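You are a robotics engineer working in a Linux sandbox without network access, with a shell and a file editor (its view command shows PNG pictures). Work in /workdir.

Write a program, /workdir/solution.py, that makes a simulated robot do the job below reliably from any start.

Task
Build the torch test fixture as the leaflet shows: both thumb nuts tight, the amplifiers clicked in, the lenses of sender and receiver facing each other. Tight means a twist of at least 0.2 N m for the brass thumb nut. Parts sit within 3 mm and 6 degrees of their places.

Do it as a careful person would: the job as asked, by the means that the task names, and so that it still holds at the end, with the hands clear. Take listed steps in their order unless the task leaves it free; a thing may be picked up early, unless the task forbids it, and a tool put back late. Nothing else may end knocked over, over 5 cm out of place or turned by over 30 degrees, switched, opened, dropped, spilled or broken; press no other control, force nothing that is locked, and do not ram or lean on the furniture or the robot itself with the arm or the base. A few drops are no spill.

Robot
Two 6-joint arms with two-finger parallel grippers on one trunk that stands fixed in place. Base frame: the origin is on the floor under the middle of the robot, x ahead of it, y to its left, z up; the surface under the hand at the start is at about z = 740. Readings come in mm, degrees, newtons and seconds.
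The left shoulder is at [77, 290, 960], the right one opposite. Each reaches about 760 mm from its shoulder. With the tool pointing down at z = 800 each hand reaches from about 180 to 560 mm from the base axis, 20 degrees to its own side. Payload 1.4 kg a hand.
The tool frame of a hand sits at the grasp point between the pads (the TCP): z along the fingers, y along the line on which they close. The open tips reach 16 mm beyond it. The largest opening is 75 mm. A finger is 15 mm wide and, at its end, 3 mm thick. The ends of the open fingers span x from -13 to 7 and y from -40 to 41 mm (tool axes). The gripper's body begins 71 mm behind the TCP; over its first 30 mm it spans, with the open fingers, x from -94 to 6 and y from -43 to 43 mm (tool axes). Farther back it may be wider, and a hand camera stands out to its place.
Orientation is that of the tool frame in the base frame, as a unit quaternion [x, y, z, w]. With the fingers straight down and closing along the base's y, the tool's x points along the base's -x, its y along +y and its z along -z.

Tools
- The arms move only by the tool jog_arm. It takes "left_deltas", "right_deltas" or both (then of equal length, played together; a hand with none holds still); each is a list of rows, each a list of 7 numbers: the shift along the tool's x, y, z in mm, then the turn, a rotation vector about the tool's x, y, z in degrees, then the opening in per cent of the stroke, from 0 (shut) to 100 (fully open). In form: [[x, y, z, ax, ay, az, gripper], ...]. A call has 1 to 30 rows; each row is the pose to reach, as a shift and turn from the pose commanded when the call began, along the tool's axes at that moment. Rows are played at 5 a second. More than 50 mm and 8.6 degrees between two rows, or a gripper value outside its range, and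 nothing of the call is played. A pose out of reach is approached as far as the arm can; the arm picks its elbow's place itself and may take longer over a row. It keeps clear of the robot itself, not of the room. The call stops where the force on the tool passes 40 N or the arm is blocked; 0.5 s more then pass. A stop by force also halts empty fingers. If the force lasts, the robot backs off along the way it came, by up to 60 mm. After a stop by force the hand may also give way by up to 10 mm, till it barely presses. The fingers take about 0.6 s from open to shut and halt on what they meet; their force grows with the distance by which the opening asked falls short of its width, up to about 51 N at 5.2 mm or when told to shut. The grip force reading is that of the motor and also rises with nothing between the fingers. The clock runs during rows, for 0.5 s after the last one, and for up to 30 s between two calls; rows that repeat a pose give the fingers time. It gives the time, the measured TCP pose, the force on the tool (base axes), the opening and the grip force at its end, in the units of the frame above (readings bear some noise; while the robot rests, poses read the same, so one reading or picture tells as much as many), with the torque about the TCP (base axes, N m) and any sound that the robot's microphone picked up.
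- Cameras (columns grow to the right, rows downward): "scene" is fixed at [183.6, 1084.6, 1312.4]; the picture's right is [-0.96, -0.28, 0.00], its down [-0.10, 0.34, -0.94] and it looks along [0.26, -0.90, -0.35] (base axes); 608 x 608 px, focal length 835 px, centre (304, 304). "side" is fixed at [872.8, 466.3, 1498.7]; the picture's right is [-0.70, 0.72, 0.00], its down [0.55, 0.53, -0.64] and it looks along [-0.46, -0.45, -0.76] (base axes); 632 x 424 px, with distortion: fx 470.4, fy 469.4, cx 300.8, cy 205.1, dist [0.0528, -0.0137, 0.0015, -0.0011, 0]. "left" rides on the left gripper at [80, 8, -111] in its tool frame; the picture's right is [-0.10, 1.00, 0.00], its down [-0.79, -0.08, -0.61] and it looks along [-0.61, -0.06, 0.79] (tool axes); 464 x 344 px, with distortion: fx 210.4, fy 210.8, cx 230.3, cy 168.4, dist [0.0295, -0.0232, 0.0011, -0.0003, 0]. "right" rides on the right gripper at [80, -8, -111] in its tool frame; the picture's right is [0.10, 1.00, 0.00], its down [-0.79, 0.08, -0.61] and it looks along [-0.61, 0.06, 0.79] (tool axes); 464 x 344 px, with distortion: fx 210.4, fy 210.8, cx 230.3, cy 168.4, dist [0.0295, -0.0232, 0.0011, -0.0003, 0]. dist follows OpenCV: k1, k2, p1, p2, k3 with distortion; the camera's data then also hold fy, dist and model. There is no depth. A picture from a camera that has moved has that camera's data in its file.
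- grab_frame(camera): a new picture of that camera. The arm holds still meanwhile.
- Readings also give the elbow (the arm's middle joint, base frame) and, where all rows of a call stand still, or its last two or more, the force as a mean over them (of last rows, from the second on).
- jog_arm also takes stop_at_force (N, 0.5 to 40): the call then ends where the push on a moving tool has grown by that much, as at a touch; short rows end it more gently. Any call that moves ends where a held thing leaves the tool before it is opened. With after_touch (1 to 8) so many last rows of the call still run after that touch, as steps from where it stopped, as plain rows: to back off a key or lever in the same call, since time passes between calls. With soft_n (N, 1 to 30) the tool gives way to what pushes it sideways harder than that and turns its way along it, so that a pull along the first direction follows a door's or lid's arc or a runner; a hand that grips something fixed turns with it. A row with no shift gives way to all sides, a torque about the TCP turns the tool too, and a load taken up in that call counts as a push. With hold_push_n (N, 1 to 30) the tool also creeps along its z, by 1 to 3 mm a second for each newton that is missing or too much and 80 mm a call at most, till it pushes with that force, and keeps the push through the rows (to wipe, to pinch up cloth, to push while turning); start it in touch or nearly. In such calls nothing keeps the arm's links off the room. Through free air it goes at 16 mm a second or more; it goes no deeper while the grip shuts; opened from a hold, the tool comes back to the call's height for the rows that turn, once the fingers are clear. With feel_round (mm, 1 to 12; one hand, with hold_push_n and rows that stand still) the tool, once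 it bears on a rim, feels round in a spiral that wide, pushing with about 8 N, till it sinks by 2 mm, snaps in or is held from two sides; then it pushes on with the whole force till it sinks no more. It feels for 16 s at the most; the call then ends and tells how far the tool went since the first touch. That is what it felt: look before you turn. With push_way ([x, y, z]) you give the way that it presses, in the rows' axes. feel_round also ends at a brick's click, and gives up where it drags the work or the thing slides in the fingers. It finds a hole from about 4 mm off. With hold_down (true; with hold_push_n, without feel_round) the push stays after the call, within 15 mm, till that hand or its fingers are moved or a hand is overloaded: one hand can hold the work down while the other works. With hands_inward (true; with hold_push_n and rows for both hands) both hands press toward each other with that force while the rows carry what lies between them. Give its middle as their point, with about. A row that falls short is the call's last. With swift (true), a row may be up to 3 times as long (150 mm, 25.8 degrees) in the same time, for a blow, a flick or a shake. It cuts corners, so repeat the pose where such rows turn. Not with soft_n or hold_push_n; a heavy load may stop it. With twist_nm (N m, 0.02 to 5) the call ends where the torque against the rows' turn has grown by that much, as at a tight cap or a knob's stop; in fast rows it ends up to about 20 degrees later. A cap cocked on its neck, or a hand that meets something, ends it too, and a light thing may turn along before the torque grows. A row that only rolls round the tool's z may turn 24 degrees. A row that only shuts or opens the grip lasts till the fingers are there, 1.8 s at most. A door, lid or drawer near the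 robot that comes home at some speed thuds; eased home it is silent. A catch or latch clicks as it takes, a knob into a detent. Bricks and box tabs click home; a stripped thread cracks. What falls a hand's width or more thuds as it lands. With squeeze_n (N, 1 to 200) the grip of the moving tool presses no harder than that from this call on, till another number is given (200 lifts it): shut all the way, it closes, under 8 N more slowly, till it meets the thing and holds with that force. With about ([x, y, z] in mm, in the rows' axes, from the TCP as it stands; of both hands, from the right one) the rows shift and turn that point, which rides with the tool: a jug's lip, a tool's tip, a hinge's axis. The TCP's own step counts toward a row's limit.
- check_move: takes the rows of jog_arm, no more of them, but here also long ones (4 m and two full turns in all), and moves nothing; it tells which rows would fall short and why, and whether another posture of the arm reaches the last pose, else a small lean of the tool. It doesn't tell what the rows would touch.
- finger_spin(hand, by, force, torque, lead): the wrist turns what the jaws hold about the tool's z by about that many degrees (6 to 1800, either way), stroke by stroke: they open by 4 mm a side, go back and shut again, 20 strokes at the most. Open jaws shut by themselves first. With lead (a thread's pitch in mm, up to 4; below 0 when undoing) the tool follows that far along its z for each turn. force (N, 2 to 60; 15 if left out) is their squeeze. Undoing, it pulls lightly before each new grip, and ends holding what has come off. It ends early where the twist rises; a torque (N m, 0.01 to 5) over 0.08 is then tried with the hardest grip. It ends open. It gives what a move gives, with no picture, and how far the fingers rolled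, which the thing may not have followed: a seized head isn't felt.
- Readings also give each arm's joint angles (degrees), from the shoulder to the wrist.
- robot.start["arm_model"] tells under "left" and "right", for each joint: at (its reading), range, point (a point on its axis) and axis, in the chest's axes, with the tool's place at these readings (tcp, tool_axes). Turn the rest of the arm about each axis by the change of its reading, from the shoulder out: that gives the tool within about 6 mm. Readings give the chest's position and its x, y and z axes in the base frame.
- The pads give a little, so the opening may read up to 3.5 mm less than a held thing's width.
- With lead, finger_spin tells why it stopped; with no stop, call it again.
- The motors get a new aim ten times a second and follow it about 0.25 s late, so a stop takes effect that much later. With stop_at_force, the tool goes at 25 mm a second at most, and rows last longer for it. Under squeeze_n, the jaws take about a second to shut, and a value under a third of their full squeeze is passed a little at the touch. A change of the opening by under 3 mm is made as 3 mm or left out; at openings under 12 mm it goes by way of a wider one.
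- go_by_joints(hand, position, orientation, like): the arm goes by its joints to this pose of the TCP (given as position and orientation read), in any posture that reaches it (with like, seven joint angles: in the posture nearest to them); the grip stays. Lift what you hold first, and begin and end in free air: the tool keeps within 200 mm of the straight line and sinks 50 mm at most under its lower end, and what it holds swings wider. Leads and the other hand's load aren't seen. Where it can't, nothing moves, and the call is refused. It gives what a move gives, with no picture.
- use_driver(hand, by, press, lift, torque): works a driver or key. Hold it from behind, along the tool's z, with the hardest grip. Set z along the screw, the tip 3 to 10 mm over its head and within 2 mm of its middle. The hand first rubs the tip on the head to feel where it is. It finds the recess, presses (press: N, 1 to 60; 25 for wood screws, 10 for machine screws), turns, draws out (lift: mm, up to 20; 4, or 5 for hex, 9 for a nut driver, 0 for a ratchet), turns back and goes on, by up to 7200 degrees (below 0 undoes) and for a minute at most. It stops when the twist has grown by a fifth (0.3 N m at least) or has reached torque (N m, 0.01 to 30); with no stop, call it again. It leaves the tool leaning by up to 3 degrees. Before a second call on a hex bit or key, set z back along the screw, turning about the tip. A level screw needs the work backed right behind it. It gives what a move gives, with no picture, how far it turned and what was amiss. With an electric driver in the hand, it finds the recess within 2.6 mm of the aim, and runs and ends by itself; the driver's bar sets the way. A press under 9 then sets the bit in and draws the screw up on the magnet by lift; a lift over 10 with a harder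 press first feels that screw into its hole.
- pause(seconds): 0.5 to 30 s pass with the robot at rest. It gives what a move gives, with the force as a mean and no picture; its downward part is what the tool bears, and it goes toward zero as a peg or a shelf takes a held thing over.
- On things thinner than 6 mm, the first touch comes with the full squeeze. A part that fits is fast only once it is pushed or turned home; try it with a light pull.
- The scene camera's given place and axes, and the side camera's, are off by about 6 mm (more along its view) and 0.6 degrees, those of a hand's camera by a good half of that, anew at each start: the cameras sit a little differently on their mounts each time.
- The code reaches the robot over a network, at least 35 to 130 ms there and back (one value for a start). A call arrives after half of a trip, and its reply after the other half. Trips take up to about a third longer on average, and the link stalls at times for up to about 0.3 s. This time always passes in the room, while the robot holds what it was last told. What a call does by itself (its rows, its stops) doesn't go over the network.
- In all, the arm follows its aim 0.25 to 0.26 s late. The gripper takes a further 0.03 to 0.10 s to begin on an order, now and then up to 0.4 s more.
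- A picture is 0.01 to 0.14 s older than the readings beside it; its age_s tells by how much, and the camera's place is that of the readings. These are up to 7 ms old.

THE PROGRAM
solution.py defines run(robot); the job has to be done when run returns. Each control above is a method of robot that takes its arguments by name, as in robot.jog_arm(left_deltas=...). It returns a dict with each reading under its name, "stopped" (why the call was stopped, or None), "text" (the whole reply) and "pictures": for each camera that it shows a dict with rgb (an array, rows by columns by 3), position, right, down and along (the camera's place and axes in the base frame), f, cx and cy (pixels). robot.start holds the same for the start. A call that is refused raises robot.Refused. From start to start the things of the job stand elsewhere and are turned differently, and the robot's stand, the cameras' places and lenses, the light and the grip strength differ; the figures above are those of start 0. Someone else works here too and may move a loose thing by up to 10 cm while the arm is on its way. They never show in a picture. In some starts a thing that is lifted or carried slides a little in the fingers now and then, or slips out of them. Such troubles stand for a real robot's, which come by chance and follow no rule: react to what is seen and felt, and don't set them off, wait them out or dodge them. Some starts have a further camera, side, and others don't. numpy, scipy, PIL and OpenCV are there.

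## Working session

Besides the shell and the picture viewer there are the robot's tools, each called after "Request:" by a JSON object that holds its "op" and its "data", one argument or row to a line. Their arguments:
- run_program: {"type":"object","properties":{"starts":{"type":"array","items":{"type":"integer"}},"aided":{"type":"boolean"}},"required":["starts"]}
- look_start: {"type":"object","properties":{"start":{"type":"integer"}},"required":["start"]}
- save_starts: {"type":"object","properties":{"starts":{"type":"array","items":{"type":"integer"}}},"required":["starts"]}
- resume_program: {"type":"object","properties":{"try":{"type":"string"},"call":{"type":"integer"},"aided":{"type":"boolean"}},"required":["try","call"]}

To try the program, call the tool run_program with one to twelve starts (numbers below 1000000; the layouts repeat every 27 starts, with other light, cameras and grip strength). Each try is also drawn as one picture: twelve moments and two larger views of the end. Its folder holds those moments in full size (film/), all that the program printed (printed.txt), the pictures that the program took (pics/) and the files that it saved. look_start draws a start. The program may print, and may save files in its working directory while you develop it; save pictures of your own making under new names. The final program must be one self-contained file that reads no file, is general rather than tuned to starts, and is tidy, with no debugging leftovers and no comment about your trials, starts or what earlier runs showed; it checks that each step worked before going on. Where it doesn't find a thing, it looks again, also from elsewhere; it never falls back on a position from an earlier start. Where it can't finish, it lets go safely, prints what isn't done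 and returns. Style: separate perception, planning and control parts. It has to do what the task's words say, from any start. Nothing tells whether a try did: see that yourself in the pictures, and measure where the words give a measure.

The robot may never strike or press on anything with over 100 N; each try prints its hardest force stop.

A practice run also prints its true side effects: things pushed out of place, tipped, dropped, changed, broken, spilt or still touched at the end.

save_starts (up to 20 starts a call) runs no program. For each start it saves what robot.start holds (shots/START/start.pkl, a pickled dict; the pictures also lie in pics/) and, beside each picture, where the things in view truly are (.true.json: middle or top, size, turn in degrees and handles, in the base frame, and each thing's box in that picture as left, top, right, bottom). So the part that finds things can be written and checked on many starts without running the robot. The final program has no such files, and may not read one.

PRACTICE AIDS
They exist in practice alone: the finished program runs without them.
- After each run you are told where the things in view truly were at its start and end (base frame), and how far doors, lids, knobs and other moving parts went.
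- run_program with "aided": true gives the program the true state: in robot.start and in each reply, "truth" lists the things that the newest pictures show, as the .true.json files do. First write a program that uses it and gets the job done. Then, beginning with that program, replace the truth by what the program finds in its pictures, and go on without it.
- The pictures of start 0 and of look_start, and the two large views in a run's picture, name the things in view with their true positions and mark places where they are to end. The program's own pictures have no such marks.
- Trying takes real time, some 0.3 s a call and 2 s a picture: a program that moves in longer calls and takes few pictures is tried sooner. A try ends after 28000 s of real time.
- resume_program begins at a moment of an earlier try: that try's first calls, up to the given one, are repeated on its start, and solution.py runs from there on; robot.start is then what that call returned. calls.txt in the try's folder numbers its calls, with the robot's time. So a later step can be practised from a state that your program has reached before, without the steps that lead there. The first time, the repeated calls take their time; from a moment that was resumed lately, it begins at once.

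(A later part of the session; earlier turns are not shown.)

Request:
{"op": "run_program", "data": {
  "starts": [247,253,258,259,264,268,250,255,256,260,262,269],
  "aided": true
}}

```text
start 247: the program ran to its end; ended at 1975 s after 1005 calls; force stops 0; side effects: none; picture: runs/033_start247/film.png
truly, at the start (base frame, mm): buffer middle [241.0, 82.0, 747.0], turned 86.0 degrees; buffer middle [365.0, 360.0, 758.0], turned -117.0 degrees; buffer middle [563.0, 298.0, 747.0], turned 92.0 degrees; buffer middle [520.0, 422.0, 747.0], turned -18.0 degrees; nest plate middle [310.0, 110.0, 764.0], turned -90.0 degrees; barrel holder middle [458.0, 399.0, 784.0], turned 114.0 degrees; head nest middle [346.0, 260.0, 762.0], turned -76.0 degrees; setting gauge middle [304.0, -171.0, 794.0], turned -77.0 degrees; acrylic post middle [389.0, -161.0, 781.0], turned 11.0 degrees; beam sender middle [451.0, -155.0, 761.0], turned -85.0 degrees; acrylic post middle [289.0, -102.0, 781.0], turned 161.0 degrees; beam receiver middle [559.0, -114.0, 753.0], turned 140.0 degrees; brass thumb nut middle [554.0, 181.0, 749.0], turned -164.0 degrees; brass thumb nut middle [304.0, 327.0, 757.0], turned 122.0 degrees; fibre amplifier middle [247.0, -45.0, 752.0], turned 132.0 degrees; fibre amplifier middle [374.0, 58.0, 755.0], turned 110.0 degrees
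truly, at the end (base frame, mm): buffer middle [459.0, 76.0, 772.0], turned -142.0 degrees; buffer middle [493.0, 226.0, 772.0], turned -128.0 degrees; buffer middle [459.0, 226.0, 772.0], turned -38.0 degrees; nest plate middle [476.0, 150.0, 786.0], turned -90.0 degrees; barrel holder middle [476.0, 179.0, 814.0], turned 44.0 degrees; head nest middle [476.0, 123.0, 792.0], turned -161.0 degrees; setting gauge middle [475.0, 179.0, 841.0], turned -24.0 degrees; acrylic post middle [427.0, 11.0, 795.0], turned 1.0 degrees; beam sender middle [430.0, 11.0, 829.0], turned -89.0 degrees; acrylic post middle [493.0, 10.0, 795.0], turned -90.0 degrees; beam receiver middle [490.0, 11.0, 829.0], turned 91.0 degrees; brass thumb nut middle [493.0, 75.0, 799.0], turned 144.0 degrees; brass thumb nut middle [459.0, 225.0, 799.0], turned 54.0 degrees; fibre amplifier middle [418.0, 125.0, 776.0], turned 90.0 degrees; fibre amplifier middle [418.0, 195.0, 776.0], turned -90.0 degrees; red work t-shirt middle [430.0, -388.0, 764.0], its own corners (two of the hem, then the upper outer ends) [[628.0, -380.0, 742.0], [505.0, -353.0, 742.0], [489.0, -292.0, 756.0], [620.0, -482.0, 741.0]], the middle of its top edge [436.0, -354.0, 741.0], 20% lying open
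The fixture is built.

start 253: the program ran to its end; ended at 2264 s after 1226 calls; force stops 0; side effects: none; picture: runs/033_start253/film.png
truly, at the start (base frame, mm): buffer middle [499.0, 245.0, 758.0], turned -125.0 degrees; buffer middle [342.0, 80.0, 747.0], turned -99.0 degrees; buffer middle [610.0, 128.0, 758.0], turned 11.0 degrees; buffer middle [390.0, 176.0, 758.0], turned 57.0 degrees; nest plate middle [410.0, -40.0, 764.0], turned -90.0 degrees; barrel holder middle [443.0, 234.0, 784.0], turned -115.0 degrees; head nest middle [431.0, 111.0, 762.0], turned 154.0 degrees; setting gauge middle [547.0, -325.0, 794.0], turned -10.0 degrees; acrylic post middle [428.0, -317.0, 781.0], turned 81.0 degrees; beam sender middle [568.0, -217.0, 761.0], turned 17.0 degrees; acrylic post middle [365.0, -283.0, 781.0], turned 117.0 degrees; beam receiver middle [384.0, -234.0, 761.0], turned -167.0 degrees; brass thumb nut middle [653.0, 246.0, 749.0], turned 111.0 degrees; brass thumb nut middle [552.0, 130.0, 757.0], turned 53.0 degrees; fibre amplifier middle [375.0, -343.0, 752.0], turned -144.0 degrees; fibre amplifier middle [464.0, -222.0, 755.0], turned 65.0 degrees
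truly, at the end (base frame, mm): buffer middle [559.0, 75.0, 772.0], turned -169.0 degrees; buffer middle [594.0, 75.0, 772.0], turned 8.0 degrees; buffer middle [559.0, -76.0, 772.0], turned 34.0 degrees; nest plate middle [576.0, -1.0, 786.0], turned -90.0 degrees; barrel holder middle [576.0, 27.0, 814.0], turned -128.0 degrees; head nest middle [576.0, -29.0, 792.0], turned 136.0 degrees; setting gauge middle [575.0, 27.0, 841.0], turned 23.0 degrees; acrylic post middle [593.0, -140.0, 795.0], turned 90.0 degrees; beam sender middle [530.0, -140.0, 829.0], turned -90.0 degrees; acrylic post middle [527.0, -140.0, 795.0], turned 90.0 degrees; beam receiver middle [589.0, -140.0, 829.0], turned 91.0 degrees; brass thumb nut middle [593.0, -75.0, 799.0], turned 64.0 degrees; brass thumb nut middle [559.0, 75.0, 799.0], turned 12.0 degrees; fibre amplifier middle [518.0, 45.0, 776.0], turned 91.0 degrees; fibre amplifier middle [518.0, -25.0, 776.0], turned 90.0 degrees
The fixture is built.

start 258: the program ran to its end; ended at 2008 s after 1067 calls; force stops 0; side effects: none; picture: runs/033_start258/film.png
truly, at the start (base frame, mm): buffer middle [406.0, 278.0, 758.0], turned -87.0 degrees; buffer middle [550.0, 231.0, 758.0], turned -173.0 degrees; buffer middle [419.0, 181.0, 758.0], turned -18.0 degrees; buffer middle [299.0, 171.0, 750.0], turned -37.0 degrees; nest plate middle [360.0, 10.0, 764.0], turned -90.0 degrees; barrel holder middle [663.0, 223.0, 761.0], turned 95.0 degrees; head nest middle [365.0, 198.0, 762.0], turned 83.0 degrees; setting gauge middle [376.0, -348.0, 756.0], turned 3.0 degrees; acrylic post middle [422.0, -181.0, 781.0], turned 173.0 degrees; beam sender middle [516.0, -300.0, 752.0], turned -102.0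 degrees; acrylic post middle [296.0, -227.0, 773.0], turned -34.0 degrees; beam receiver middle [449.0, -254.0, 761.0], turned 127.0 degrees; brass thumb nut middle [487.0, 224.0, 757.0], turned -25.0 degrees; brass thumb nut middle [448.0, 273.0, 757.0], turned 141.0 degrees; fibre amplifier middle [336.0, -198.0, 755.0], turned -76.0 degrees; fibre amplifier middle [387.0, -103.0, 755.0], turned -163.0 degrees
truly, at the end (base frame, mm): buffer middle [543.0, 125.0, 772.0], turned -98.0 degrees; buffer middle [508.0, 125.0, 772.0], turned -5.0 degrees; buffer middle [509.0, -25.0, 772.0], turned -72.0 degrees; nest plate middle [526.0, 50.0, 786.0], turned -90.0 degrees; barrel holder middle [526.0, 77.0, 814.0], turned -55.0 degrees; head nest middle [526.0, 22.0, 792.0], turned 83.0 degrees; setting gauge middle [526.0, 77.0, 841.0], turned 57.0 degrees; acrylic post middle [477.0, -90.0, 795.0], turned 180.0 degrees; beam sender middle [480.0, -90.0, 829.0], turned -90.0 degrees; acrylic post middle [543.0, -90.0, 795.0], turned -90.0 degrees; beam receiver middle [539.0, -89.0, 829.0], turned 90.0 degrees; brass thumb nut middle [543.0, -25.0, 799.0], turned -73.0 degrees; brass thumb nut middle [509.0, 125.0, 799.0], turned 82.0 degrees; fibre amplifier middle [468.0, 95.0, 776.0], turned 90.0 degrees; fibre amplifier middle [468.0, 25.0, 776.0], turned 91.0 degrees; teal work t-shirt middle [433.0, 507.0, 770.0], its own corners (two of the hem, then the upper outer ends) [[373.0, 506.0, 741.0], [450.0, 569.0, 746.0], [505.0, 605.0, 741.0], [332.0, 545.0, 741.0]], the middle of its top edge [522.0, 603.0, 745.0], 19% lying open
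The fixture is built.

start 259: the program ran to its end; ended at 2263 s after 1209 calls; force stops 0; side effects: none; picture: runs/033_start259/film.png
truly, at the start (base frame, mm): buffer middle [472.0, 124.0, 758.0], turned 149.0 degrees; buffer middle [472.0, 2.0, 758.0], turned 9.0 degrees; buffer middle [350.0, 44.0, 750.0], turned -80.0 degrees; buffer middle [518.0, 276.0, 750.0], turned 115.0 degrees; nest plate middle [410.0, -40.0, 764.0], turned -90.0 degrees; barrel holder middle [632.0, 147.0, 784.0], turned 11.0 degrees; head nest middle [410.0, 103.0, 762.0], turned -90.0 degrees; setting gauge middle [521.0, -318.0, 794.0], turned 19.0 degrees; acrylic post middle [415.0, -215.0, 781.0], turned 58.0 degrees; beam sender middle [465.0, -315.0, 761.0], turned 164.0 degrees; acrylic post middle [435.0, -169.0, 781.0], turned 57.0 degrees; beam receiver middle [473.0, -142.0, 761.0], turned -178.0 degrees; brass thumb nut middle [543.0, 175.0, 757.0], turned 20.0 degrees; brass thumb nut middle [471.0, 62.0, 757.0], turned -71.0 degrees; fibre amplifier middle [351.0, -91.0, 752.0], turned -102.0 degrees; fibre amplifier middle [396.0, -266.0, 755.0], turned -4.0 degrees
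truly, at the end (base frame, mm): buffer middle [593.0, 75.0, 772.0], turned 159.0 degrees; buffer middle [559.0, -75.0, 772.0], turned 8.0 degrees; buffer middle [559.0, 75.0, 772.0], turned -105.0 degrees; nest plate middle [576.0, 0.0, 786.0], turned -90.0 degrees; barrel holder middle [576.0, 28.0, 814.0], turned -5.0 degrees; head nest middle [576.0, -28.0, 792.0], turned -121.0 degrees; setting gauge middle [576.0, 28.0, 841.0], turned 55.0 degrees; acrylic post middle [527.0, -140.0, 795.0], turned 0.0 degrees; beam sender middle [530.0, -140.0, 829.0], turned -90.0 degrees; acrylic post middle [593.0, -140.0, 795.0], turned 0.0 degrees; beam receiver middle [590.0, -140.0, 829.0], turned 90.0 degrees; brass thumb nut middle [593.0, -75.0, 799.0], turned -21.0 degrees; brass thumb nut middle [559.0, 75.0, 799.0], turned -123.0 degrees; fibre amplifier middle [518.0, 45.0, 776.0], turned 90.0 degrees; fibre amplifier middle [518.0, -25.0, 776.0], turned 90.0 degrees; teal work t-shirt middle [483.0, 457.0, 770.0], its own corners (two of the hem, then the upper outer ends) [[423.0, 456.0, 741.0], [500.0, 519.0, 746.0], [555.0, 555.0, 741.0], [382.0, 495.0, 741.0]], the middle of its top edge [572.0, 553.0, 745.0], 19% lying open
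Trying again: the fibre amplifier does not go in
The fixture is built.

start 264: the program ran to its end; ended at 1900 s after 963 calls; force stops 0; side effects: none; picture: runs/033_start264/film.png
truly, at the start (base frame, mm): buffer middle [320.0, 412.0, 750.0], turned -71.0 degrees; buffer middle [416.0, 339.0, 758.0], turned -166.0 degrees; buffer middle [417.0, 151.0, 758.0], turned 163.0 degrees; buffer middle [286.0, 232.0, 747.0], turned 82.0 degrees; nest plate middle [360.0, 110.0, 764.0], turned -90.0 degrees; barrel holder middle [566.0, 343.0, 784.0], turned 58.0 degrees; head nest middle [351.0, 289.0, 762.0], turned 73.0 degrees; setting gauge middle [358.0, -105.0, 794.0], turned -87.0 degrees; acrylic post middle [419.0, 27.0, 781.0], turned 28.0 degrees; beam sender middle [312.0, -206.0, 752.0], turned -102.0 degrees; acrylic post middle [466.0, -84.0, 781.0], turned -88.0 degrees; beam receiver middle [479.0, -189.0, 759.0], turned 44.0 degrees; brass thumb nut middle [316.0, 358.0, 757.0], turned -125.0 degrees; brass thumb nut middle [484.0, 414.0, 749.0], turned 9.0 degrees; fibre amplifier middle [346.0, -7.0, 755.0], turned 24.0 degrees; fibre amplifier middle [421.0, -61.0, 755.0], turned -125.0 degrees
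truly, at the end (base frame, mm): buffer middle [509.0, 225.0, 772.0], turned -158.0 degrees; buffer middle [543.0, 225.0, 772.0], turned 180.0 degrees; buffer middle [508.0, 75.0, 772.0], turned -175.0 degrees; nest plate middle [526.0, 150.0, 786.0], turned -90.0 degrees; barrel holder middle [525.0, 179.0, 814.0], turned -6.0 degrees; head nest middle [525.0, 123.0, 792.0], turned 167.0 degrees; setting gauge middle [525.0, 179.0, 841.0], turned -53.0 degrees; acrylic post middle [543.0, 10.0, 795.0], turned 91.0 degrees; beam sender middle [480.0, 10.0, 829.0], turned -90.0 degrees; acrylic post middle [477.0, 10.0, 795.0], turned -90.0 degrees; beam receiver middle [539.0, 11.0, 829.0], turned 91.0 degrees; brass thumb nut middle [509.0, 225.0, 799.0], turned 145.0 degrees; brass thumb nut middle [543.0, 75.0, 799.0], turned -154.0 degrees; fibre amplifier middle [468.0, 195.0, 776.0], turned 90.0 degrees; fibre amplifier middle [468.0, 125.0, 776.0], turned -90.0 degrees; red work t-shirt middle [480.0, -388.0, 764.0], its own corners (two of the hem, then the upper outer ends) [[678.0, -380.0, 742.0], [555.0, -353.0, 742.0], [539.0, -292.0, 756.0], [670.0, -482.0, 741.0]], the middle of its top edge [486.0, -354.0, 741.0], 20% lying open
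Trying again: a move fell short
The fixture is built.

start 268: the program ran to its end; ended at 2109 s after 1116 calls; force stops 0; side effects: none; picture: runs/033_start268/film.png
truly, at the start (base frame, mm): buffer middle [250.0, 188.0, 750.0], turned 174.0 degrees; buffer middle [370.0, 34.0, 758.0], turned 64.0 degrees; buffer middle [243.0, 131.0, 747.0], turned 95.0 degrees; buffer middle [349.0, 180.0, 758.0], turned -91.0 degrees; nest plate middle [310.0, -40.0, 764.0], turned -90.0 degrees; barrel holder middle [479.0, 133.0, 784.0], turned 174.0 degrees; head nest middle [310.0, 103.0, 762.0], turned -90.0 degrees; setting gauge middle [421.0, -255.0, 794.0], turned -26.0 degrees; acrylic post middle [533.0, -291.0, 781.0], turned 28.0 degrees; beam sender middle [269.0, -307.0, 761.0], turned 31.0 degrees; acrylic post middle [480.0, -199.0, 781.0], turned 6.0 degrees; beam receiver middle [275.0, -180.0, 761.0], turned -4.0 degrees; brass thumb nut middle [300.0, 163.0, 757.0], turned 178.0 degrees; brass thumb nut middle [471.0, 238.0, 757.0], turned -12.0 degrees; fibre amplifier middle [248.0, 12.0, 752.0], turned 50.0 degrees; fibre amplifier middle [372.0, 114.0, 755.0], turned -57.0 degrees
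truly, at the end (base frame, mm): buffer middle [459.0, 75.0, 772.0], turned 81.0 degrees; buffer middle [459.0, -75.0, 772.0], turned 42.0 degrees; buffer middle [493.0, -75.0, 772.0], turned -143.0 degrees; buffer middle [493.0, 75.0, 772.0], turned -94.0 degrees; nest plate middle [476.0, 0.0, 786.0], turned -90.0 degrees; barrel holder middle [475.0, 28.0, 814.0], turned 85.0 degrees; head nest middle [475.0, -28.0, 792.0], turned -62.0 degrees; setting gauge middle [475.0, 28.0, 841.0], turned 24.0 degrees; acrylic post middle [427.0, -140.0, 795.0], turned 0.0 degrees; beam sender middle [431.0, -140.0, 829.0], turned -90.0 degrees; acrylic post middle [493.0, -140.0, 795.0], turned 0.0 degrees; beam receiver middle [489.0, -139.0, 829.0], turned 91.0 degrees; brass thumb nut middle [459.0, 75.0, 799.0], turned 138.0 degrees; brass thumb nut middle [493.0, -75.0, 799.0], turned -70.0 degrees; fibre amplifier middle [418.0, 45.0, 776.0], turned 91.0 degrees; fibre amplifier middle [418.0, -25.0, 776.0], turned -90.0 degrees
Trying again: the fibre amplifier is not where it was
The fixture is built.

start 250: the program ran to its end; ended at 2068 s after 1066 calls; force stops 0; side effects: none; picture: runs/033_start250/film.png
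truly, at the start (base frame, mm): buffer middle [416.0, -138.0, 758.0], turned 132.0 degrees; buffer middle [314.0, 172.0, 758.0], turned -63.0 degrees; buffer middle [439.0, 112.0, 758.0], turned -55.0 degrees; buffer middle [604.0, 189.0, 750.0], turned 124.0 degrees; nest plate middle [360.0, -90.0, 764.0], turned -90.0 degrees; barrel holder middle [498.0, 121.0, 784.0], turned 29.0 degrees; head nest middle [321.0, 58.0, 762.0], turned 44.0 degrees; setting gauge middle [652.0, -148.0, 777.0], turned -115.0 degrees; acrylic post middle [339.0, -356.0, 781.0], turned -74.0 degrees; beam sender middle [509.0, -290.0, 761.0], turned 28.0 degrees; acrylic post middle [310.0, -394.0, 773.0], turned -106.0 degrees; beam receiver middle [619.0, -308.0, 752.0], turned 8.0 degrees; brass thumb nut middle [301.0, -46.0, 750.0], turned -168.0 degrees; brass thumb nut middle [415.0, 199.0, 757.0], turned -17.0 degrees; fibre amplifier middle [391.0, -392.0, 752.0], turned 157.0 degrees; fibre amplifier middle [301.0, -301.0, 753.0], turned 64.0 degrees
truly, at the end (base frame, mm): buffer middle [508.0, -125.0, 772.0], turned -109.0 degrees; buffer middle [543.0, 25.0, 772.0], turned -51.0 degrees; buffer middle [509.0, 25.0, 772.0], turned 96.0 degrees; nest plate middle [526.0, -51.0, 786.0], turned -90.0 degrees; barrel holder middle [525.0, -22.0, 814.0], turned -1.0 degrees; head nest middle [526.0, -79.0, 792.0], turned 58.0 degrees; setting gauge middle [525.0, -22.0, 841.0], turned -173.0 degrees; acrylic post middle [543.0, -190.0, 795.0], turned -90.0 degrees; beam sender middle [480.0, -190.0, 829.0], turned -90.0 degrees; acrylic post middle [477.0, -190.0, 795.0], turned -90.0 degrees; beam receiver middle [539.0, -190.0, 829.0], turned 90.0 degrees; brass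 thumb nut middle [543.0, -125.0, 799.0], turned -79.0 degrees; brass thumb nut middle [509.0, 25.0, 799.0], turned -93.0 degrees; fibre amplifier middle [468.0, -75.0, 776.0], turned 91.0 degrees; fibre amplifier middle [468.0, -5.0, 776.0], turned -91.0 degrees; teal work t-shirt middle [433.0, 407.0, 770.0], its own corners (two of the hem, then the upper outer ends) [[373.0, 406.0, 741.0], [450.0, 469.0, 746.0], [505.0, 505.0, 741.0], [332.0, 445.0, 741.0]], the middle of its top edge [522.0, 503.0, 745.0], 19% lying open
The fixture is built.

start 255: the program ran to its end; ended at 3047 s after 1651 calls; force stops 1, the hardest at 40 N; side effects: none; picture: runs/033_start255/film.png
truly, at the start (base frame, mm): buffer middle [407.0, 313.0, 758.0], turned 151.0 degrees; buffer middle [348.0, 194.0, 750.0], turned 114.0 degrees; buffer middle [348.0, -3.0, 750.0], turned 0.0 degrees; buffer middle [476.0, 264.0, 758.0], turned 158.0 degrees; nest plate middle [410.0, 60.0, 764.0], turned -90.0 degrees; barrel holder middle [723.0, 239.0, 761.0], turned 92.0 degrees; head nest middle [410.0, 203.0, 762.0], turned -90.0 degrees; setting gauge middle [375.0, -87.0, 794.0], turned -105.0 degrees; acrylic post middle [653.0, 131.0, 773.0], turned 180.0 degrees; beam sender middle [341.0, -170.0, 756.0], turned 130.0 degrees; acrylic post middle [487.0, -109.0, 781.0], turned -37.0 degrees; beam receiver middle [534.0, -247.0, 757.0], turned 126.0 degrees; brass thumb nut middle [351.0, 353.0, 750.0], turned -134.0 degrees; brass thumb nut middle [612.0, 358.0, 752.0], turned 166.0 degrees; fibre amplifier middle [468.0, 22.0, 755.0], turned 91.0 degrees; fibre amplifier middle [489.0, -196.0, 755.0], turned 92.0 degrees
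truly, at the end (base frame, mm): buffer middle [559.0, 25.0, 772.0], turned 110.0 degrees; buffer middle [559.0, 175.0, 772.0], turned 106.0 degrees; buffer middle [594.0, 24.0, 772.0], turned -4.0 degrees; buffer middle [593.0, 174.0, 772.0], turned 144.0 degrees; nest plate middle [576.0, 100.0, 786.0], turned -90.0 degrees; barrel holder middle [576.0, 128.0, 814.0], turned 17.0 degrees; head nest middle [576.0, 72.0, 792.0], turned -129.0 degrees; setting gauge middle [576.0, 129.0, 841.0], turned -51.0 degrees; acrylic post middle [527.0, -40.0, 795.0], turned 180.0 degrees; beam sender middle [531.0, -40.0, 829.0], turned -90.0 degrees; acrylic post middle [594.0, -41.0, 795.0], turned -90.0 degrees; beam receiver middle [590.0, -40.0, 829.0], turned 90.0 degrees; brass thumb nut middle [559.0, 175.0, 799.0], turned -179.0 degrees; brass thumb nut middle [593.0, 25.0, 799.0], turned 50.0 degrees; fibre amplifier middle [518.0, 145.0, 776.0], turned 90.0 degrees; fibre amplifier middle [518.0, 75.0, 776.0], turned 90.0 degrees
Trying again: the brass thumb nut does not go in
Trying again: the brass thumb nut does not sit in its place
Trying again: the brass thumb nut is not where it was
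Trying again: stopped in row 5 (right hand): the force on the tool passed its limit at 40 N (the readings are from after the stop); the commanded pose is now the measured one
Trying again: the fingers did not close on the barrel holder as they should
Trying again: the barrel holder did not stay where it was put down
Trying again: the fingers did not close on the beam sender as they should
The fixture is built.

start 256: the program ran to its end; ended at 2135 s after 1128 calls; force stops 0; side effects: none; picture: runs/033_start256/film.png
truly, at the start (base frame, mm): buffer middle [426.0, 261.0, 750.0], turned 93.0 degrees; buffer middle [648.0, 47.0, 750.0], turned 152.0 degrees; buffer middle [440.0, 143.0, 758.0], turned -130.0 degrees; buffer middle [392.0, 262.0, 747.0], turned -5.0 degrees; nest plate middle [410.0, -40.0, 764.0], turned -90.0 degrees; barrel holder middle [639.0, 240.0, 784.0], turned 31.0 degrees; head nest middle [402.0, 90.0, 762.0], turned 100.0 degrees; setting gauge middle [405.0, -243.0, 794.0], turned -169.0 degrees; acrylic post middle [612.0, -368.0, 749.0], turned 88.0 degrees; beam sender middle [590.0, -208.0, 761.0], turned -89.0 degrees; acrylic post middle [463.0, -208.0, 781.0], turned -44.0 degrees; beam receiver middle [369.0, -170.0, 761.0], turned 35.0 degrees; brass thumb nut middle [476.0, 223.0, 757.0], turned 18.0 degrees; brass thumb nut middle [470.0, 34.0, 757.0], turned -114.0 degrees; fibre amplifier middle [453.0, -327.0, 755.0], turned 38.0 degrees; fibre amplifier middle [344.0, -273.0, 752.0], turned -45.0 degrees
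truly, at the end (base frame, mm): buffer middle [593.0, 75.0, 772.0], turned 126.0 degrees; buffer middle [559.0, 75.0, 772.0], turned 131.0 degrees; buffer middle [559.0, -75.0, 772.0], turned -140.0 degrees; nest plate middle [576.0, 0.0, 786.0], turned -90.0 degrees; barrel holder middle [575.0, 29.0, 814.0], turned 11.0 degrees; head nest middle [575.0, -28.0, 792.0], turned 83.0 degrees; setting gauge middle [574.0, 29.0, 841.0], turned -143.0 degrees; acrylic post middle [527.0, -140.0, 795.0], turned -90.0 degrees; beam sender middle [530.0, -139.0, 829.0], turned -89.0 degrees; acrylic post middle [593.0, -140.0, 795.0], turned -90.0 degrees; beam receiver middle [590.0, -140.0, 829.0], turned 91.0 degrees; brass thumb nut middle [559.0, 75.0, 799.0], turned -81.0 degrees; brass thumb nut middle [593.0, -75.0, 799.0], turned -140.0 degrees; fibre amplifier middle [518.0, -25.0, 776.0], turned 90.0 degrees; fibre amplifier middle [518.0, 45.0, 776.0], turned 91.0 degrees; teal work t-shirt middle [483.0, 457.0, 770.0], its own corners (two of the hem, then the upper outer ends) [[423.0, 456.0, 741.0], [500.0, 520.0, 746.0], [555.0, 555.0, 741.0], [382.0, 495.0, 741.0]], the middle of its top edge [572.0, 553.0, 745.0], 19% lying open
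The fixture is built.

start 260: the program ran to its end; ended at 2886 s after 1503 calls; force stops 1, the hardest at 40 N; side effects: none; picture: runs/033_start260/film.png
truly, at the start (base frame, mm): buffer middle [405.0, 260.0, 750.0], turned -115.0 degrees; buffer middle [487.0, 270.0, 747.0], turned -7.0 degrees; buffer middle [350.0, 246.0, 750.0], turned -3.0 degrees; buffer middle [463.0, 34.0, 758.0], turned -180.0 degrees; nest plate middle [410.0, -40.0, 764.0], turned -90.0 degrees; barrel holder middle [439.0, 183.0, 784.0], turned 16.0 degrees; head nest middle [439.0, 120.0, 762.0], turned -90.0 degrees; setting gauge middle [480.0, -251.0, 794.0], turned -52.0 degrees; acrylic post middle [568.0, -280.0, 781.0], turned 83.0 degrees; beam sender middle [343.0, -297.0, 752.0], turned 41.0 degrees; acrylic post middle [431.0, -216.0, 781.0], turned -45.0 degrees; beam receiver middle [325.0, -127.0, 752.0], turned -162.0 degrees; brass thumb nut middle [662.0, 132.0, 753.0], turned -106.0 degrees; brass thumb nut middle [555.0, 126.0, 757.0], turned -136.0 degrees; fibre amplifier middle [566.0, -339.0, 753.0], turned -153.0 degrees; fibre amplifier middle [653.0, 61.0, 752.0], turned 148.0 degrees
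truly, at the end (base frame, mm): buffer middle [559.0, 75.0, 772.0], turned -87.0 degrees; buffer middle [594.0, 75.0, 772.0], turned 0.0 degrees; buffer middle [559.0, -76.0, 772.0], turned -178.0 degrees; nest plate middle [576.0, -1.0, 786.0], turned -90.0 degrees; barrel holder middle [576.0, 27.0, 814.0], turned -5.0 degrees; head nest middle [576.0, -28.0, 792.0], turned -118.0 degrees; setting gauge middle [576.0, 26.0, 841.0], turned -28.0 degrees; acrylic post middle [593.0, -141.0, 795.0], turned 90.0 degrees; beam sender middle [531.0, -140.0, 829.0], turned -89.0 degrees; acrylic post middle [527.0, -140.0, 795.0], turned -89.0 degrees; beam receiver middle [590.0, -141.0, 829.0], turned 90.0 degrees; brass thumb nut middle [593.0, -75.0, 799.0], turned -2.0 degrees; brass thumb nut middle [559.0, 75.0, 799.0], turned -120.0 degrees; fibre amplifier middle [518.0, 45.0, 776.0], turned 90.0 degrees; fibre amplifier middle [518.0, -25.0, 776.0], turned 90.0 degrees; teal work t-shirt middle [483.0, 457.0, 770.0], its own corners (two of the hem, then the upper outer ends) [[423.0, 456.0, 741.0], [500.0, 520.0, 746.0], [555.0, 555.0, 741.0], [382.0, 495.0, 741.0]], the middle of its top edge [572.0, 553.0, 745.0], 19% lying open
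Trying again: the buffer looks different each time
Trying again: the buffer looks different each time
Trying again: the buffer looks different each time
Trying again: the fingers do not get down to the part
Trying again: stopped in row 4 (left hand): the force on the tool passed its limit at 40 N (the readings are from after the stop); the commanded pose is now the measured one
Trying again: the brass thumb nut is not where it was
Trying again: the head nest does not sit in its place
The fixture is built.

start 262: the program ran to its end; ended at 2830 s after 1432 calls; force stops 1, the hardest at 40 N; side effects: none; picture: runs/033_start262/film.png
truly, at the start (base frame, mm): buffer middle [474.0, 211.0, 750.0], turned -172.0 degrees; buffer middle [433.0, 73.0, 758.0], turned -175.0 degrees; buffer middle [415.0, 118.0, 758.0], turned 0.0 degrees; buffer middle [492.0, 67.0, 758.0], turned -84.0 degrees; nest plate middle [410.0, -90.0, 764.0], turned -90.0 degrees; barrel holder middle [629.0, 187.0, 784.0], turned -21.0 degrees; head nest middle [347.0, 103.0, 758.0], turned 117.0 degrees; setting gauge middle [375.0, -211.0, 794.0], turned 103.0 degrees; acrylic post middle [653.0, -289.0, 773.0], turned -17.0 degrees; beam sender middle [481.0, -301.0, 761.0], turned 129.0 degrees; acrylic post middle [498.0, -435.0, 752.0], turned 9.0 degrees; beam receiver middle [578.0, -253.0, 761.0], turned 100.0 degrees; brass thumb nut middle [600.0, 82.0, 757.0], turned -1.0 degrees; brass thumb nut middle [434.0, 171.0, 757.0], turned -65.0 degrees; fibre amplifier middle [374.0, -280.0, 755.0], turned 5.0 degrees; fibre amplifier middle [657.0, -200.0, 751.0], turned 73.0 degrees
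truly, at the end (base frame, mm): buffer middle [559.0, 25.0, 772.0], turned 157.0 degrees; buffer middle [560.0, -125.0, 772.0], turned -38.0 degrees; buffer middle [593.0, 25.0, 772.0], turned -68.0 degrees; nest plate middle [576.0, -51.0, 786.0], turned -90.0 degrees; barrel holder middle [576.0, -23.0, 814.0], turned -44.0 degrees; head nest middle [576.0, -79.0, 792.0], turned 36.0 degrees; setting gauge middle [576.0, -23.0, 841.0], turned 114.0 degrees; acrylic post middle [593.0, -190.0, 795.0], turned 0.0 degrees; beam sender middle [531.0, -191.0, 829.0], turned -90.0 degrees; acrylic post middle [527.0, -190.0, 795.0], turned 0.0 degrees; beam receiver middle [590.0, -190.0, 829.0], turned 90.0 degrees; brass thumb nut middle [593.0, -125.0, 799.0], turned -12.0 degrees; brass thumb nut middle [560.0, 25.0, 799.0], turned -104.0 degrees; fibre amplifier middle [519.0, -75.0, 776.0], turned -89.0 degrees; fibre amplifier middle [519.0, -5.0, 776.0], turned 91.0 degrees; teal work t-shirt middle [483.0, 407.0, 770.0], its own corners (two of the hem, then the upper outer ends) [[423.0, 406.0, 741.0], [500.0, 469.0, 746.0], [555.0, 505.0, 741.0], [382.0, 445.0, 741.0]], the middle of its top edge [572.0, 503.0, 745.0], 19% lying open
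Trying again: the buffer is not where it was
Trying again: the fingers do not get down to the part
Trying again: the fingers do not get down to the part
Trying again: the fingers did not close on the fibre amplifier as they should
Trying again: stopped in row 9 (left hand): the force on the tool passed its limit at 40 N (the readings are from after the stop); the commanded pose is now the measured one
The fixture is built.

start 269: the program ran to its end; ended at 2512 s after 1294 calls; force stops 0; side effects: none; picture: runs/033_start269/film.png
truly, at the start (base frame, mm): buffer middle [591.0, 238.0, 758.0], turned 125.0 degrees; buffer middle [517.0, 62.0, 758.0], turned -1.0 degrees; buffer middle [447.0, 365.0, 750.0], turned 146.0 degrees; buffer middle [416.0, 173.0, 758.0], turned 69.0 degrees; nest plate middle [460.0, 60.0, 764.0], turned -90.0 degrees; barrel holder middle [662.0, 405.0, 761.0], turned 172.0 degrees; head nest middle [398.0, 291.0, 758.0], turned -28.0 degrees; setting gauge middle [500.0, -206.0, 794.0], turned -141.0 degrees; acrylic post middle [501.0, -136.0, 781.0], turned -74.0 degrees; beam sender middle [712.0, -183.0, 753.0], turned -120.0 degrees; acrylic post middle [704.0, 26.0, 773.0], turned -36.0 degrees; beam receiver middle [685.0, -117.0, 761.0], turned 109.0 degrees; brass thumb nut middle [516.0, 192.0, 757.0], turned -104.0 degrees; brass thumb nut middle [552.0, 272.0, 757.0], turned -11.0 degrees; fibre amplifier middle [401.0, -101.0, 753.0], turned 28.0 degrees; fibre amplifier middle [458.0, -116.0, 755.0], turned 99.0 degrees
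truly, at the end (base frame, mm): buffer middle [609.0, 25.0, 772.0], turned 87.0 degrees; buffer middle [644.0, 174.0, 772.0], turned -3.0 degrees; buffer middle [610.0, 175.0, 772.0], turned 56.0 degrees; buffer middle [644.0, 24.0, 772.0], turned 40.0 degrees; nest plate middle [626.0, 100.0, 786.0], turned -90.0 degrees; barrel holder middle [626.0, 129.0, 814.0], turned -30.0 degrees; head nest middle [626.0, 73.0, 792.0], turned -138.0 degrees; setting gauge middle [626.0, 129.0, 841.0], turned -97.0 degrees; acrylic post middle [644.0, -41.0, 795.0], turned -90.0 degrees; beam sender middle [581.0, -40.0, 829.0], turned -90.0 degrees; acrylic post middle [577.0, -40.0, 795.0], turned 0.0 degrees; beam receiver middle [641.0, -40.0, 829.0], turned 90.0 degrees; brass thumb nut middle [610.0, 175.0, 799.0], turned -128.0 degrees; brass thumb nut middle [644.0, 25.0, 799.0], turned -34.0 degrees; fibre amplifier middle [569.0, 75.0, 776.0], turned 90.0 degrees; fibre amplifier middle [569.0, 145.0, 776.0], turned 90.0 degrees
Trying again: the buffer is not where it was
Trying again: the fingers do not get down to the part
The fixture is built.
```

```bash
cd /workdir; grep -l -E "SKIPPING|BUG" runs/033_*/log.txt; cat dev/lg.sh; dev/lg.sh runs/033_start255/log.txt | grep -B9 -A3 '^!! Try' | cut -c1-230
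```

```text
#!/bin/bash
sed 's/np.True_/1/g; s/np.False_/0/g; s/np.float64//g; s/array//g; s/  */ /g; s/\[ /[/g; s/ \]/]/g; s/ {}//; s/999999*[0-9]//g; s/000000*[0-9]//g' "$@"
 peck 1 trim [-0.4 -0.7 -0.1] 3 down 803.1 end [0.0 0.4 2.6 -0.4 -1.8 -0.5] sag [-0.0 -0.0 0.1] c 586
 sink 0 [-0.2 0.6 2.8 -0.3 -1.8 -0.5] of 15 n 2
 held#52 1 unseen TRUE[-1.8 -1.8 0.3] t45/1 y91
 peck 1 trim [-0.3 0.4 0.0] 0 down 803.48 end [0.0 2.5 2.2 -0.9 -2.3 -0.2] sag [-0.0 -0.0 0.1] c 601
 sink 0 [-0.6 2.5 2.2 -0.8 -2.3 -0.1] of 15 n 2
 peck 0 trim [-0.8 -0.8 -0.1] 3 down 807.25 end [-2.3 -1.8 -1.1 -0.9 -1.0 -0.4] sag [0.1 0.0 0.1] c 611
 held#53 1 [-1.1 0.1 0.2 -0.1 -0.2 0.1] TRUE[-1.5 -0.5 0.2] t45/1 y91
 carried True to [-170 -0.0 757] tilt 41 over 12.78
 sight#54 nut Lss b 1.01 sh 0.21 lead 1 moved [-0.2 -0.2 0.0] 0 TRUE[-2.0 0.5 3.0] t48/0 y90
!! Trying again: the brass thumb nut does not go in 1196
 recover 1196
== nut [33.0 -35.0] t 1199 call 631 | wall 2006 cpu 147 rob 1433 pic 113/148
 sight#55 nut L b 0.75 sh 0.33 lead 23 moved [0.3 1.4 2.0] 3 TRUE[-2.3 -0.8 0.9] t48/3 y90
--
 holding 26.6 None
 held#60 1 unseen TRUE[-0.9 1.1 2.6] t46/1 y75
 carried True to [33.0 -35.0 799] tilt 41 over 15.27
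 peck 1 trim [-0.8 0.3 -0.2] 3 down 805.52 end [0.8 1.4 3.6 0.4 -0.5 -0.4] sag [0.0 -0.0 0.0] c 672
 sink 0 [0.6 1.9 4.8 0.4 -0.6 -0.4] of 15 n 2
 peck 1 trim [0.3 -0.3 -0.0] 1 down 806.05 end [1.3 1.3 3.8 0.6 -0.9 -0.3] sag [-0.1 -0.0 0.0] c 682
 sink 1 [2.6 -0.1 6.5 0.5 -1.4 -0.0] of 15 n 4
 sight#61 nut Rss b 1.06 sh 0.24 lead 11 moved [-16.3 3.9 -6.0] 0 TRUE[0.3 -1.9 3.0] t48/0 y28
 sight#62 nut R b 1.27 sh 0.43 lead 15 moved [-13.7 11.2 -4.3] 177 TRUE[-2.3 -9.2 1.3] t48/177 y28
!! Trying again: the brass thumb nut does not sit in its place 1313
 recover 1313.1
== nut [33.0 -35.0] t 1315 call 698 | wall 2163 cpu 156 rob 1569 pic 125/164
 sight#63 nut Lss b 0.98 sh 0.2 lead 2 moved [-6.9 -4.9 1.2] 178 TRUE[4.5 -4.2 0.1] t48/2 y28
 sight#64 nut L b 0.35 sh 0.06 lead 0 moved [-12.6 -13.8 -2.3] 172 TRUE[20.1 -31.4 -24.6] t90/174 y-90
 sight#65 nut LL b 0.13 sh 0.05 lead 1 moved [-12.6 -11.6 -0.0] 3 TRUE[20.1 -33.6 -26.9] t90/2 y-90
 sight#66 nut LLL b 0.13 sh 0.04 lead 4 moved [-2.1 1.5 -2.9] 2 TRUE[9.6 -46.7 -24.0] t90/0 y-90
 sight#67 nut Rss b -0.25 sh 0.03 lead 4 moved [0.1 0.9 -2.9] 2 TRUE[7.4 -46.1 -24.0] t90/0 y-90
 sight#68 nut R b -0.23 sh 0.04 lead 2 moved [0.8 -1.1 -2.9] 2 TRUE[6.7 -44.1 -24.0] t90/0 y-90
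 sight#69 nut RR b -0.04 sh 0.02 lead 1 moved [0.5 -1.6 -2.9] 178 TRUE[7.1 -43.6 -24.0] t90/180 y-90
 sight#70 nut RRL b 0.24 sh 0.03 lead 3 moved [0.7 1.6 -3.3] 179 TRUE[6.8 -46.8 -23.6] t90/178 y-90
!! Trying again: the brass thumb nut is not where it was 1386
 recover 1386.4
== nut [33.0 -35.0] t 1389 call 734 | wall 2252 cpu 166 rob 1633 pic 138/176
 find.. nut
--
 stroke 92 0 e0 ([-5.5 -2.0 -0.6] 3) mz -0.14 op 24.5 z 799 1981
 stroke 92 0 e0 ([0.3 2.5 0.7] 2) mz -0.14 op 24.6 z 799 1997
 sight#87 nut Lss b 1.36 sh 0.49 lead 62 moved [0.2 -0.3 0.3] 0 TRUE[-0.4 0.4 -0.3] t0/0 y139
 SEATED nut [0.2 -0.2 0.0] 0 TRUE[0.0 0.0 0.0] t0/0 y139
 strokes (right 90 tilt 45)
 at grasp [0.9 -1.1 -0.8] [0.0 0.3 -0.1] n 4
 STOP stopped in row 15 (right hand): the torque grew by the amount asked; the commanded pose is now the measured one 2026.9 call 1029
 stroke 91 1 e0 ([0.3 2.5 0.7] 2) mz -0.34 op 24.3 z 799 2028
 STOP stopped in row 5 (right hand): the force on the tool passed its limit at 40 N (the readings are from after the stop); the commanded pose is now the me 2030.3 call 1032
!! Trying again: stopped in row 5 (right hand): the force on the tool passed its limit at 40 N (the readings are from after the stop); the commanded pose is now the measured one 2030
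 recover 2030.3
== nut [33.0 -35.0] t 2033 call 1034 | wall 3325 cpu 194 rob 2636 pic 177/227
 strokes (right 90 tilt 45)
--
 carried True to [16.2 12.2 792] tilt 35 over 13.63
 peck 1 trim [0.3 0.3 -0.1] 3 down 790.82 end [0.8 -2.2 8.9 -0.7 -0.9 -0.2] sag [0.2 0.1 0.0] c 1286
 sink 1 [1.3 -1.4 12.3 -0.8 -1.1 0.1] of 11.5 n 1
 sight#116 nest Lss b 1.66 sh 0.67 lead 95 moved [-0.7 1.3 1.1] 2 TRUE[0.5 -1.4 -1.6] t0/2 y-129
 SEATED nest [-0.4 0.7 0.0] 0 TRUE[0.0 0.0 -0.5] t0/0 y-129
== hold [16.0 68.0] t 2426 call 1294 | wall 3870 cpu 239 rob 3079 pic 231/309
 sight#117 hold Lss b 1.69 sh 0.65 lead 65 moved [-0.1 0.1 0.0] 1 TRUE[-2.1 -1.0 -0.0] t90/90 y92
 pick left [165 180 761] cost 8.06 tilt 45 w 33.4 
 at grasp [-0.2 -0.3 -1.0] [-0.1 0.2 -0.1] n 2
!! Trying again: the fingers did not close on the barrel holder as they should 2448
 recover 2448.4
== hold [16.0 68.0] t 2452 call 1305 | wall 3901 cpu 250 rob 3098 pic 233/312
 sight#118 hold L b 1.41 sh 0.59 lead 21 moved [-0.1 -0.2 -0.0] 1 TRUE[-1.0 0.2 -0.0] t90/90 y92
--
 at grasp [2.6 1.1 1.3] [-0.0 0.2 0.0] n 5
 held#120 0 [-6.7 -0.4 2.0 0.2 -9.4 0.1] TRUE[1.6 -5.5 -4.6] t88/82 y88
 holding 32.3 None
 held#121 1 [-0.4 -0.7 2.8 0.5 3.7 0.4] TRUE[1.9 -2.9 -1.6] t97/93 y141
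 carried True to [-150 160 769] tilt 41 over 11.65
 sight#122 hold Lss b 0.34 sh 0.23 lead 7 moved [15.3 -5.4 10.4] 92 TRUE[-33.9 15.7 -10.4] t90/174 y146
 sight#123 hold L b 0.6 sh 0.25 lead 0 moved [-19.0 20.3 30.7] 88 TRUE[0.4 -10.0 -30.7] t90/166 y146
 sight#124 hold LL b 0.72 sh 0.36 lead 3 moved [-13.4 19.1 0.0] 4 TRUE[-5.3 -8.9 -0.0] t90/90 y146
 sight#125 hold LLL b 0.34 sh 0.22 lead 23 moved [-20.6 12.7 0.0] 3 TRUE[1.9 -2.4 -0.0] t90/90 y146
!! Trying again: the barrel holder did not stay where it was put down 2528
 recover 2528.4
== hold [16.0 68.0] t 2531 call 1348 | wall 4007 cpu 266 rob 3177 pic 242/326
 find.. hold
--
 carried True to [33.1 -100 828] tilt 33 over 7.66
 peck 1 trim [-0.2 0.2 0.0] 2 down 826.14 end [1.2 -2.5 15.2 0.9 -1.0 -0.7] sag [0.1 0.0 0.0] c 1524
 sink 1 [0.9 -2.3 16.3 0.9 -1.0 -0.9] of 13 n 1
 sight#146 rece Rss b 1.1 sh 0.22 lead 46 moved [0.5 0.5 1.1] 2 TRUE[-0.6 -0.4 -0.1] t0/0 y90
 SEATED rece [0.3 0.3 0.0] 0 TRUE[-0.3 0.3 1.0] t0/0 y90
== send [-32.8 -100] t 2826 call 1531 | wall 4356 cpu 289 rob 3471 pic 275/382
 sight#147 send Rss b 1.78 sh 0.7 lead 36 moved [-0.2 0.5 -0.0] 1 TRUE[-0.9 -0.5 -1.1] t20/22 y130
 pick right [-218 -228 757] cost 2.96 tilt 29 w 30.6 
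 at grasp [1.2 -0.2 0.3] [-0.7 0.6 -0.1] n 4
!! Trying again: the fingers did not close on the beam sender as they should 2846
 recover 2845.8
 sight none
 sight#149 post R b 2.3 sh 0.88 lead 99 moved [-0.1 0.2 -0.5] 1 TRUE[-0.1 0.0 0.5] t0/0 y-179
```

```bash
cd /workdir; dev/lg.sh runs/033_start260/log.txt | grep -B8 -A2 '^!! Try' | cut -c1-200
```

```text
 sink 1 [1.3 -0.5 45.3 -1.4 -1.9 -0.3] of 43 n 1
 sight#19 buff Lss b 1.39 sh 0.52 lead 99 moved [-0.8 0.1 0.4] 0 TRUE[0.8 -0.1 -0.4] t0/0 y-86
 SEATED buff [-0.5 0.1 0.0] 0 TRUE[0.0 0.0 0.0] t0/0 y-86
== buff [33.0 -35.0] t 386 call 184 | wall 879 cpu 126 rob 317 pic 51/55
 sight#20 buff Lss b 1.11 sh 0.34 lead 99 moved [-2.5 -3.5 2.3] 52 TRUE[1.4 2.9 -3.3] t90/42 y-7
 sight#21 buff Lss b 1.31 sh 0.55 lead 99 moved [1.4 1.8 0.4] 61 TRUE[-0.0 1.0 -3.8] t90/79 y-7
 sight#22 buff Lss b 1.17 sh 0.39 lead 99 moved [-1.1 2.4 -2.8] 11 TRUE[1.1 -1.3 -1.0] t90/90 y-7
 sight#23 buff Lss b 1.14 sh 0.4 lead 99 moved [-0.3 -3.2 2.5] 52 TRUE[1.4 1.9 -3.5] t90/38 y-7
!! Trying again: the buffer looks different each time 432
 recover 431.8
== buff [33.0 -35.0] t 435 call 208 | wall 942 cpu 142 rob 348 pic 60/67
 sight#24 buff Lss b 1.31 sh 0.44 lead 99 moved [1.8 3.0 -2.5] 52 TRUE[-0.4 -1.1 -1.0] t90/90 y-7
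 sight#25 buff Lss b 1.23 sh 0.45 lead 99 moved [-1.1 -1.2 4.3] 46 TRUE[0.8 0.1 -5.3] t90/45 y-7
 sight#26 buff Lss b 1.53 sh 0.63 lead 99 moved [1.0 2.1 -4.3] 46 TRUE[-0.2 -2.0 -1.0] t90/90 y-7
 sight#27 buff Lss b 0.66 sh 0.4 lead 99 moved [-0.1 0.1 0.0] 1 TRUE[-0.2 -2.1 -1.0] t90/90 y-7
 sight#28 buff L b 1.29 sh 0.43 lead 99 moved [-0.1 -1.3 -0.0] 3 TRUE[-0.1 -0.7 -1.0] t90/90 y-7
!! Trying again: the buffer looks different each time 484
 recover 484.2
== buff [33.0 -35.0] t 486 call 237 | wall 1028 cpu 154 rob 407 pic 73/80
 sight#29 buff Lss b 1.17 sh 0.37 lead 99 moved [-1.1 -2.3 3.2] 49 TRUE[1.0 1.6 -4.1] t90/42 y-7
 sight#30 buff Lss b 1.61 sh 0.65 lead 99 moved [1.6 2.4 -2.7] 61 TRUE[-0.6 -0.8 -1.4] t90/79 y-7
 sight#31 buff Lss b 1.18 sh 0.45 lead 99 moved [0.0 0.8 -0.5] 11 TRUE[-0.6 -1.7 -1.0] t90/90 y-7
 sight#32 buff Lss b 1.17 sh 0.38 lead 99 moved [-1.8 -3.3 2.7] 50 TRUE[1.2 1.7 -3.7] t90/42 y-7
!! Trying again: the buffer looks different each time 533
 recover 533.1
== buff [33.0 -35.0] t 536 call 263 | wall 1093 cpu 168 rob 447 pic 83/92
 find.. buff
 FIND buff False 632.7
 sight#33 buff Lss b 1.41 sh 0.54 lead 99 moved [1.5 2.2 -2.7] 50 TRUE[-0.3 -0.5 -1.0] t90/90 y-7
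 sight#34 buff Lss b 1.08 sh 0.47 lead 99 moved [-0.3 0.8 2.1] 68 TRUE[0.0 -1.3 -3.1] t90/23 y-7
 sight#35 buff Lss b 1.34 sh 0.49 lead 99 moved [0.8 -2.2 -0.5] 76 TRUE[-0.8 0.9 -2.6] t90/82 y-7
 sight#36 buff Lss b 0.81 sh 0.28 lead 99 moved [-0.3 -0.4 -1.6] 8 TRUE[-0.5 1.2 -1.0] t90/90 y-7
 pick left [-72.5 309 748] cost 6.43 tilt 5 w 16 
 close_in failed left [-2.9 -1.0 6.2] q [-7.3 45.2 91.3 40.9 5.7 87.5] want [-0.5 0.6 0.5 -1.1 -0.0 -0.1] call 357
!! Trying again: the fingers do not get down to the part 696
 recover 696.2
== buff [33.0 -35.0] t 698 call 358 | wall 1264 cpu 185 rob 577 pic 107/122
--
 sink 1 [0.0 -2.2 10.3 -0.7 -1.7 -0.9] of 15 n 1
 sight#52 nut Lss b 1.76 sh 0.7 lead 73 moved [0.1 -0.1 0.2] 0 TRUE[-0.1 0.1 -0.2] t0/0 y-98
 SEATED nut [0.0 -0.1 6.0] 0 TRUE[0.0 0.0 6.0] t0/0 y-98
== nut [-1.0 115] t 936 call 494 | wall 1621 cpu 206 rob 881 pic 139/162
 strokes (left 135 tilt 30)
 at grasp [3.7 4.0 3.8] [0.3 0.4 -0.1] n 5
 stroke 137 0 e0 None mz -0.09 op 24.8 z 804.62 962
 STOP stopped in row 4 (left hand): the force on the tool passed its limit at 40 N (the readings are from after the stop); the commanded pose is now the mea 963.5 call 509
!! Trying again: stopped in row 4 (left hand): the force on the tool passed its limit at 40 N (the readings are from after the stop); the commanded pose is now the measured one 964
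 recover 963.5
== nut [-1.0 115] t 966 call 511 | wall 1657 cpu 207 rob 913 pic 142/165
--
 stroke 2 1 e0 ([6.2 6.2 9.8] 4) mz -0.35 op 24 z 799 1260
 sight#54 nut Lss b 1.5 sh 0.61 lead 76 moved [0.2 0.1 0.8] 0 TRUE[-0.1 -0.2 -0.8] t0/0 y-121
 SEATED nut [0.1 0.1 0.0] 0 TRUE[0.0 0.0 0.0] t0/0 y-121
== nut [33.0 -35.0] t 1264 call 626 | wall 2129 cpu 211 rob 1372 pic 151/177
 sight#55 nut Lss b -0.35 sh 0 lead 5 moved [0.1 -0.1 -0.0] 0 TRUE[73.5 -36.8 -0.0] t90/90 y29
 sight#56 nut L b -0.35 sh 0 lead 5 moved [0.0 0.0 -0.0] 0 TRUE[73.6 -36.9 -0.0] t90/90 y29
 sight#57 nut LL b -0.35 sh 0 lead 4 moved [0.0 0.0 -0.0] 0 TRUE[73.6 -36.9 -0.0] t90/90 y29
 sight#58 nut LLL b -0.35 sh 0 lead 4 moved [0.0 0.0 -0.0] 0 TRUE[73.6 -36.9 -0.0] t90/90 y29
!! Trying again: the brass thumb nut is not where it was 1294
 recover 1293.5
== nut [33.0 -35.0] t 1296 call 645 | wall 2165 cpu 215 rob 1399 pic 156/183
--
 held#102 1 [0.2 -0.1 0.2 -0.1 0.4 0.1] TRUE[0.0 0.1 -1.8] t1/1 y-89
 holding 48.5 None
 held#103 1 [-0.7 0.2 1.1 -0.3 0.0 0.2] TRUE[-0.7 -0.6 -0.8] t2/1 y-135
 carried True to [16.0 12.1 792] tilt 37 over 11.78
 peck 1 trim [-0.3 0.4 0.2] 2 down 791.7 end [0.5 0.8 6.8 0.4 -1.1 -0.2] sag [0.0 -0.0 0.0] c 1161
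 sink 1 [0.0 2.3 13.4 0.5 -1.3 -0.0] of 11.5 n 1
 sight#104 nest Rss b 1.52 sh 0.63 lead 89 moved [0.3 -1.5 3.7] 8 TRUE[-0.3 -0.5 -1.2] t7/8 y-134
 sight#105 nest R b 1.41 sh 0.6 lead 99 moved [0.5 -1.6 3.5] 7 TRUE[-0.5 -0.5 -1.0] t7/7 y-134
!! Trying again: the head nest does not sit in its place 2332
 recover 2332.4
== nest [16.0 12.0] t 2335 call 1172 | wall 3762 cpu 339 rob 2764 pic 255/316
```

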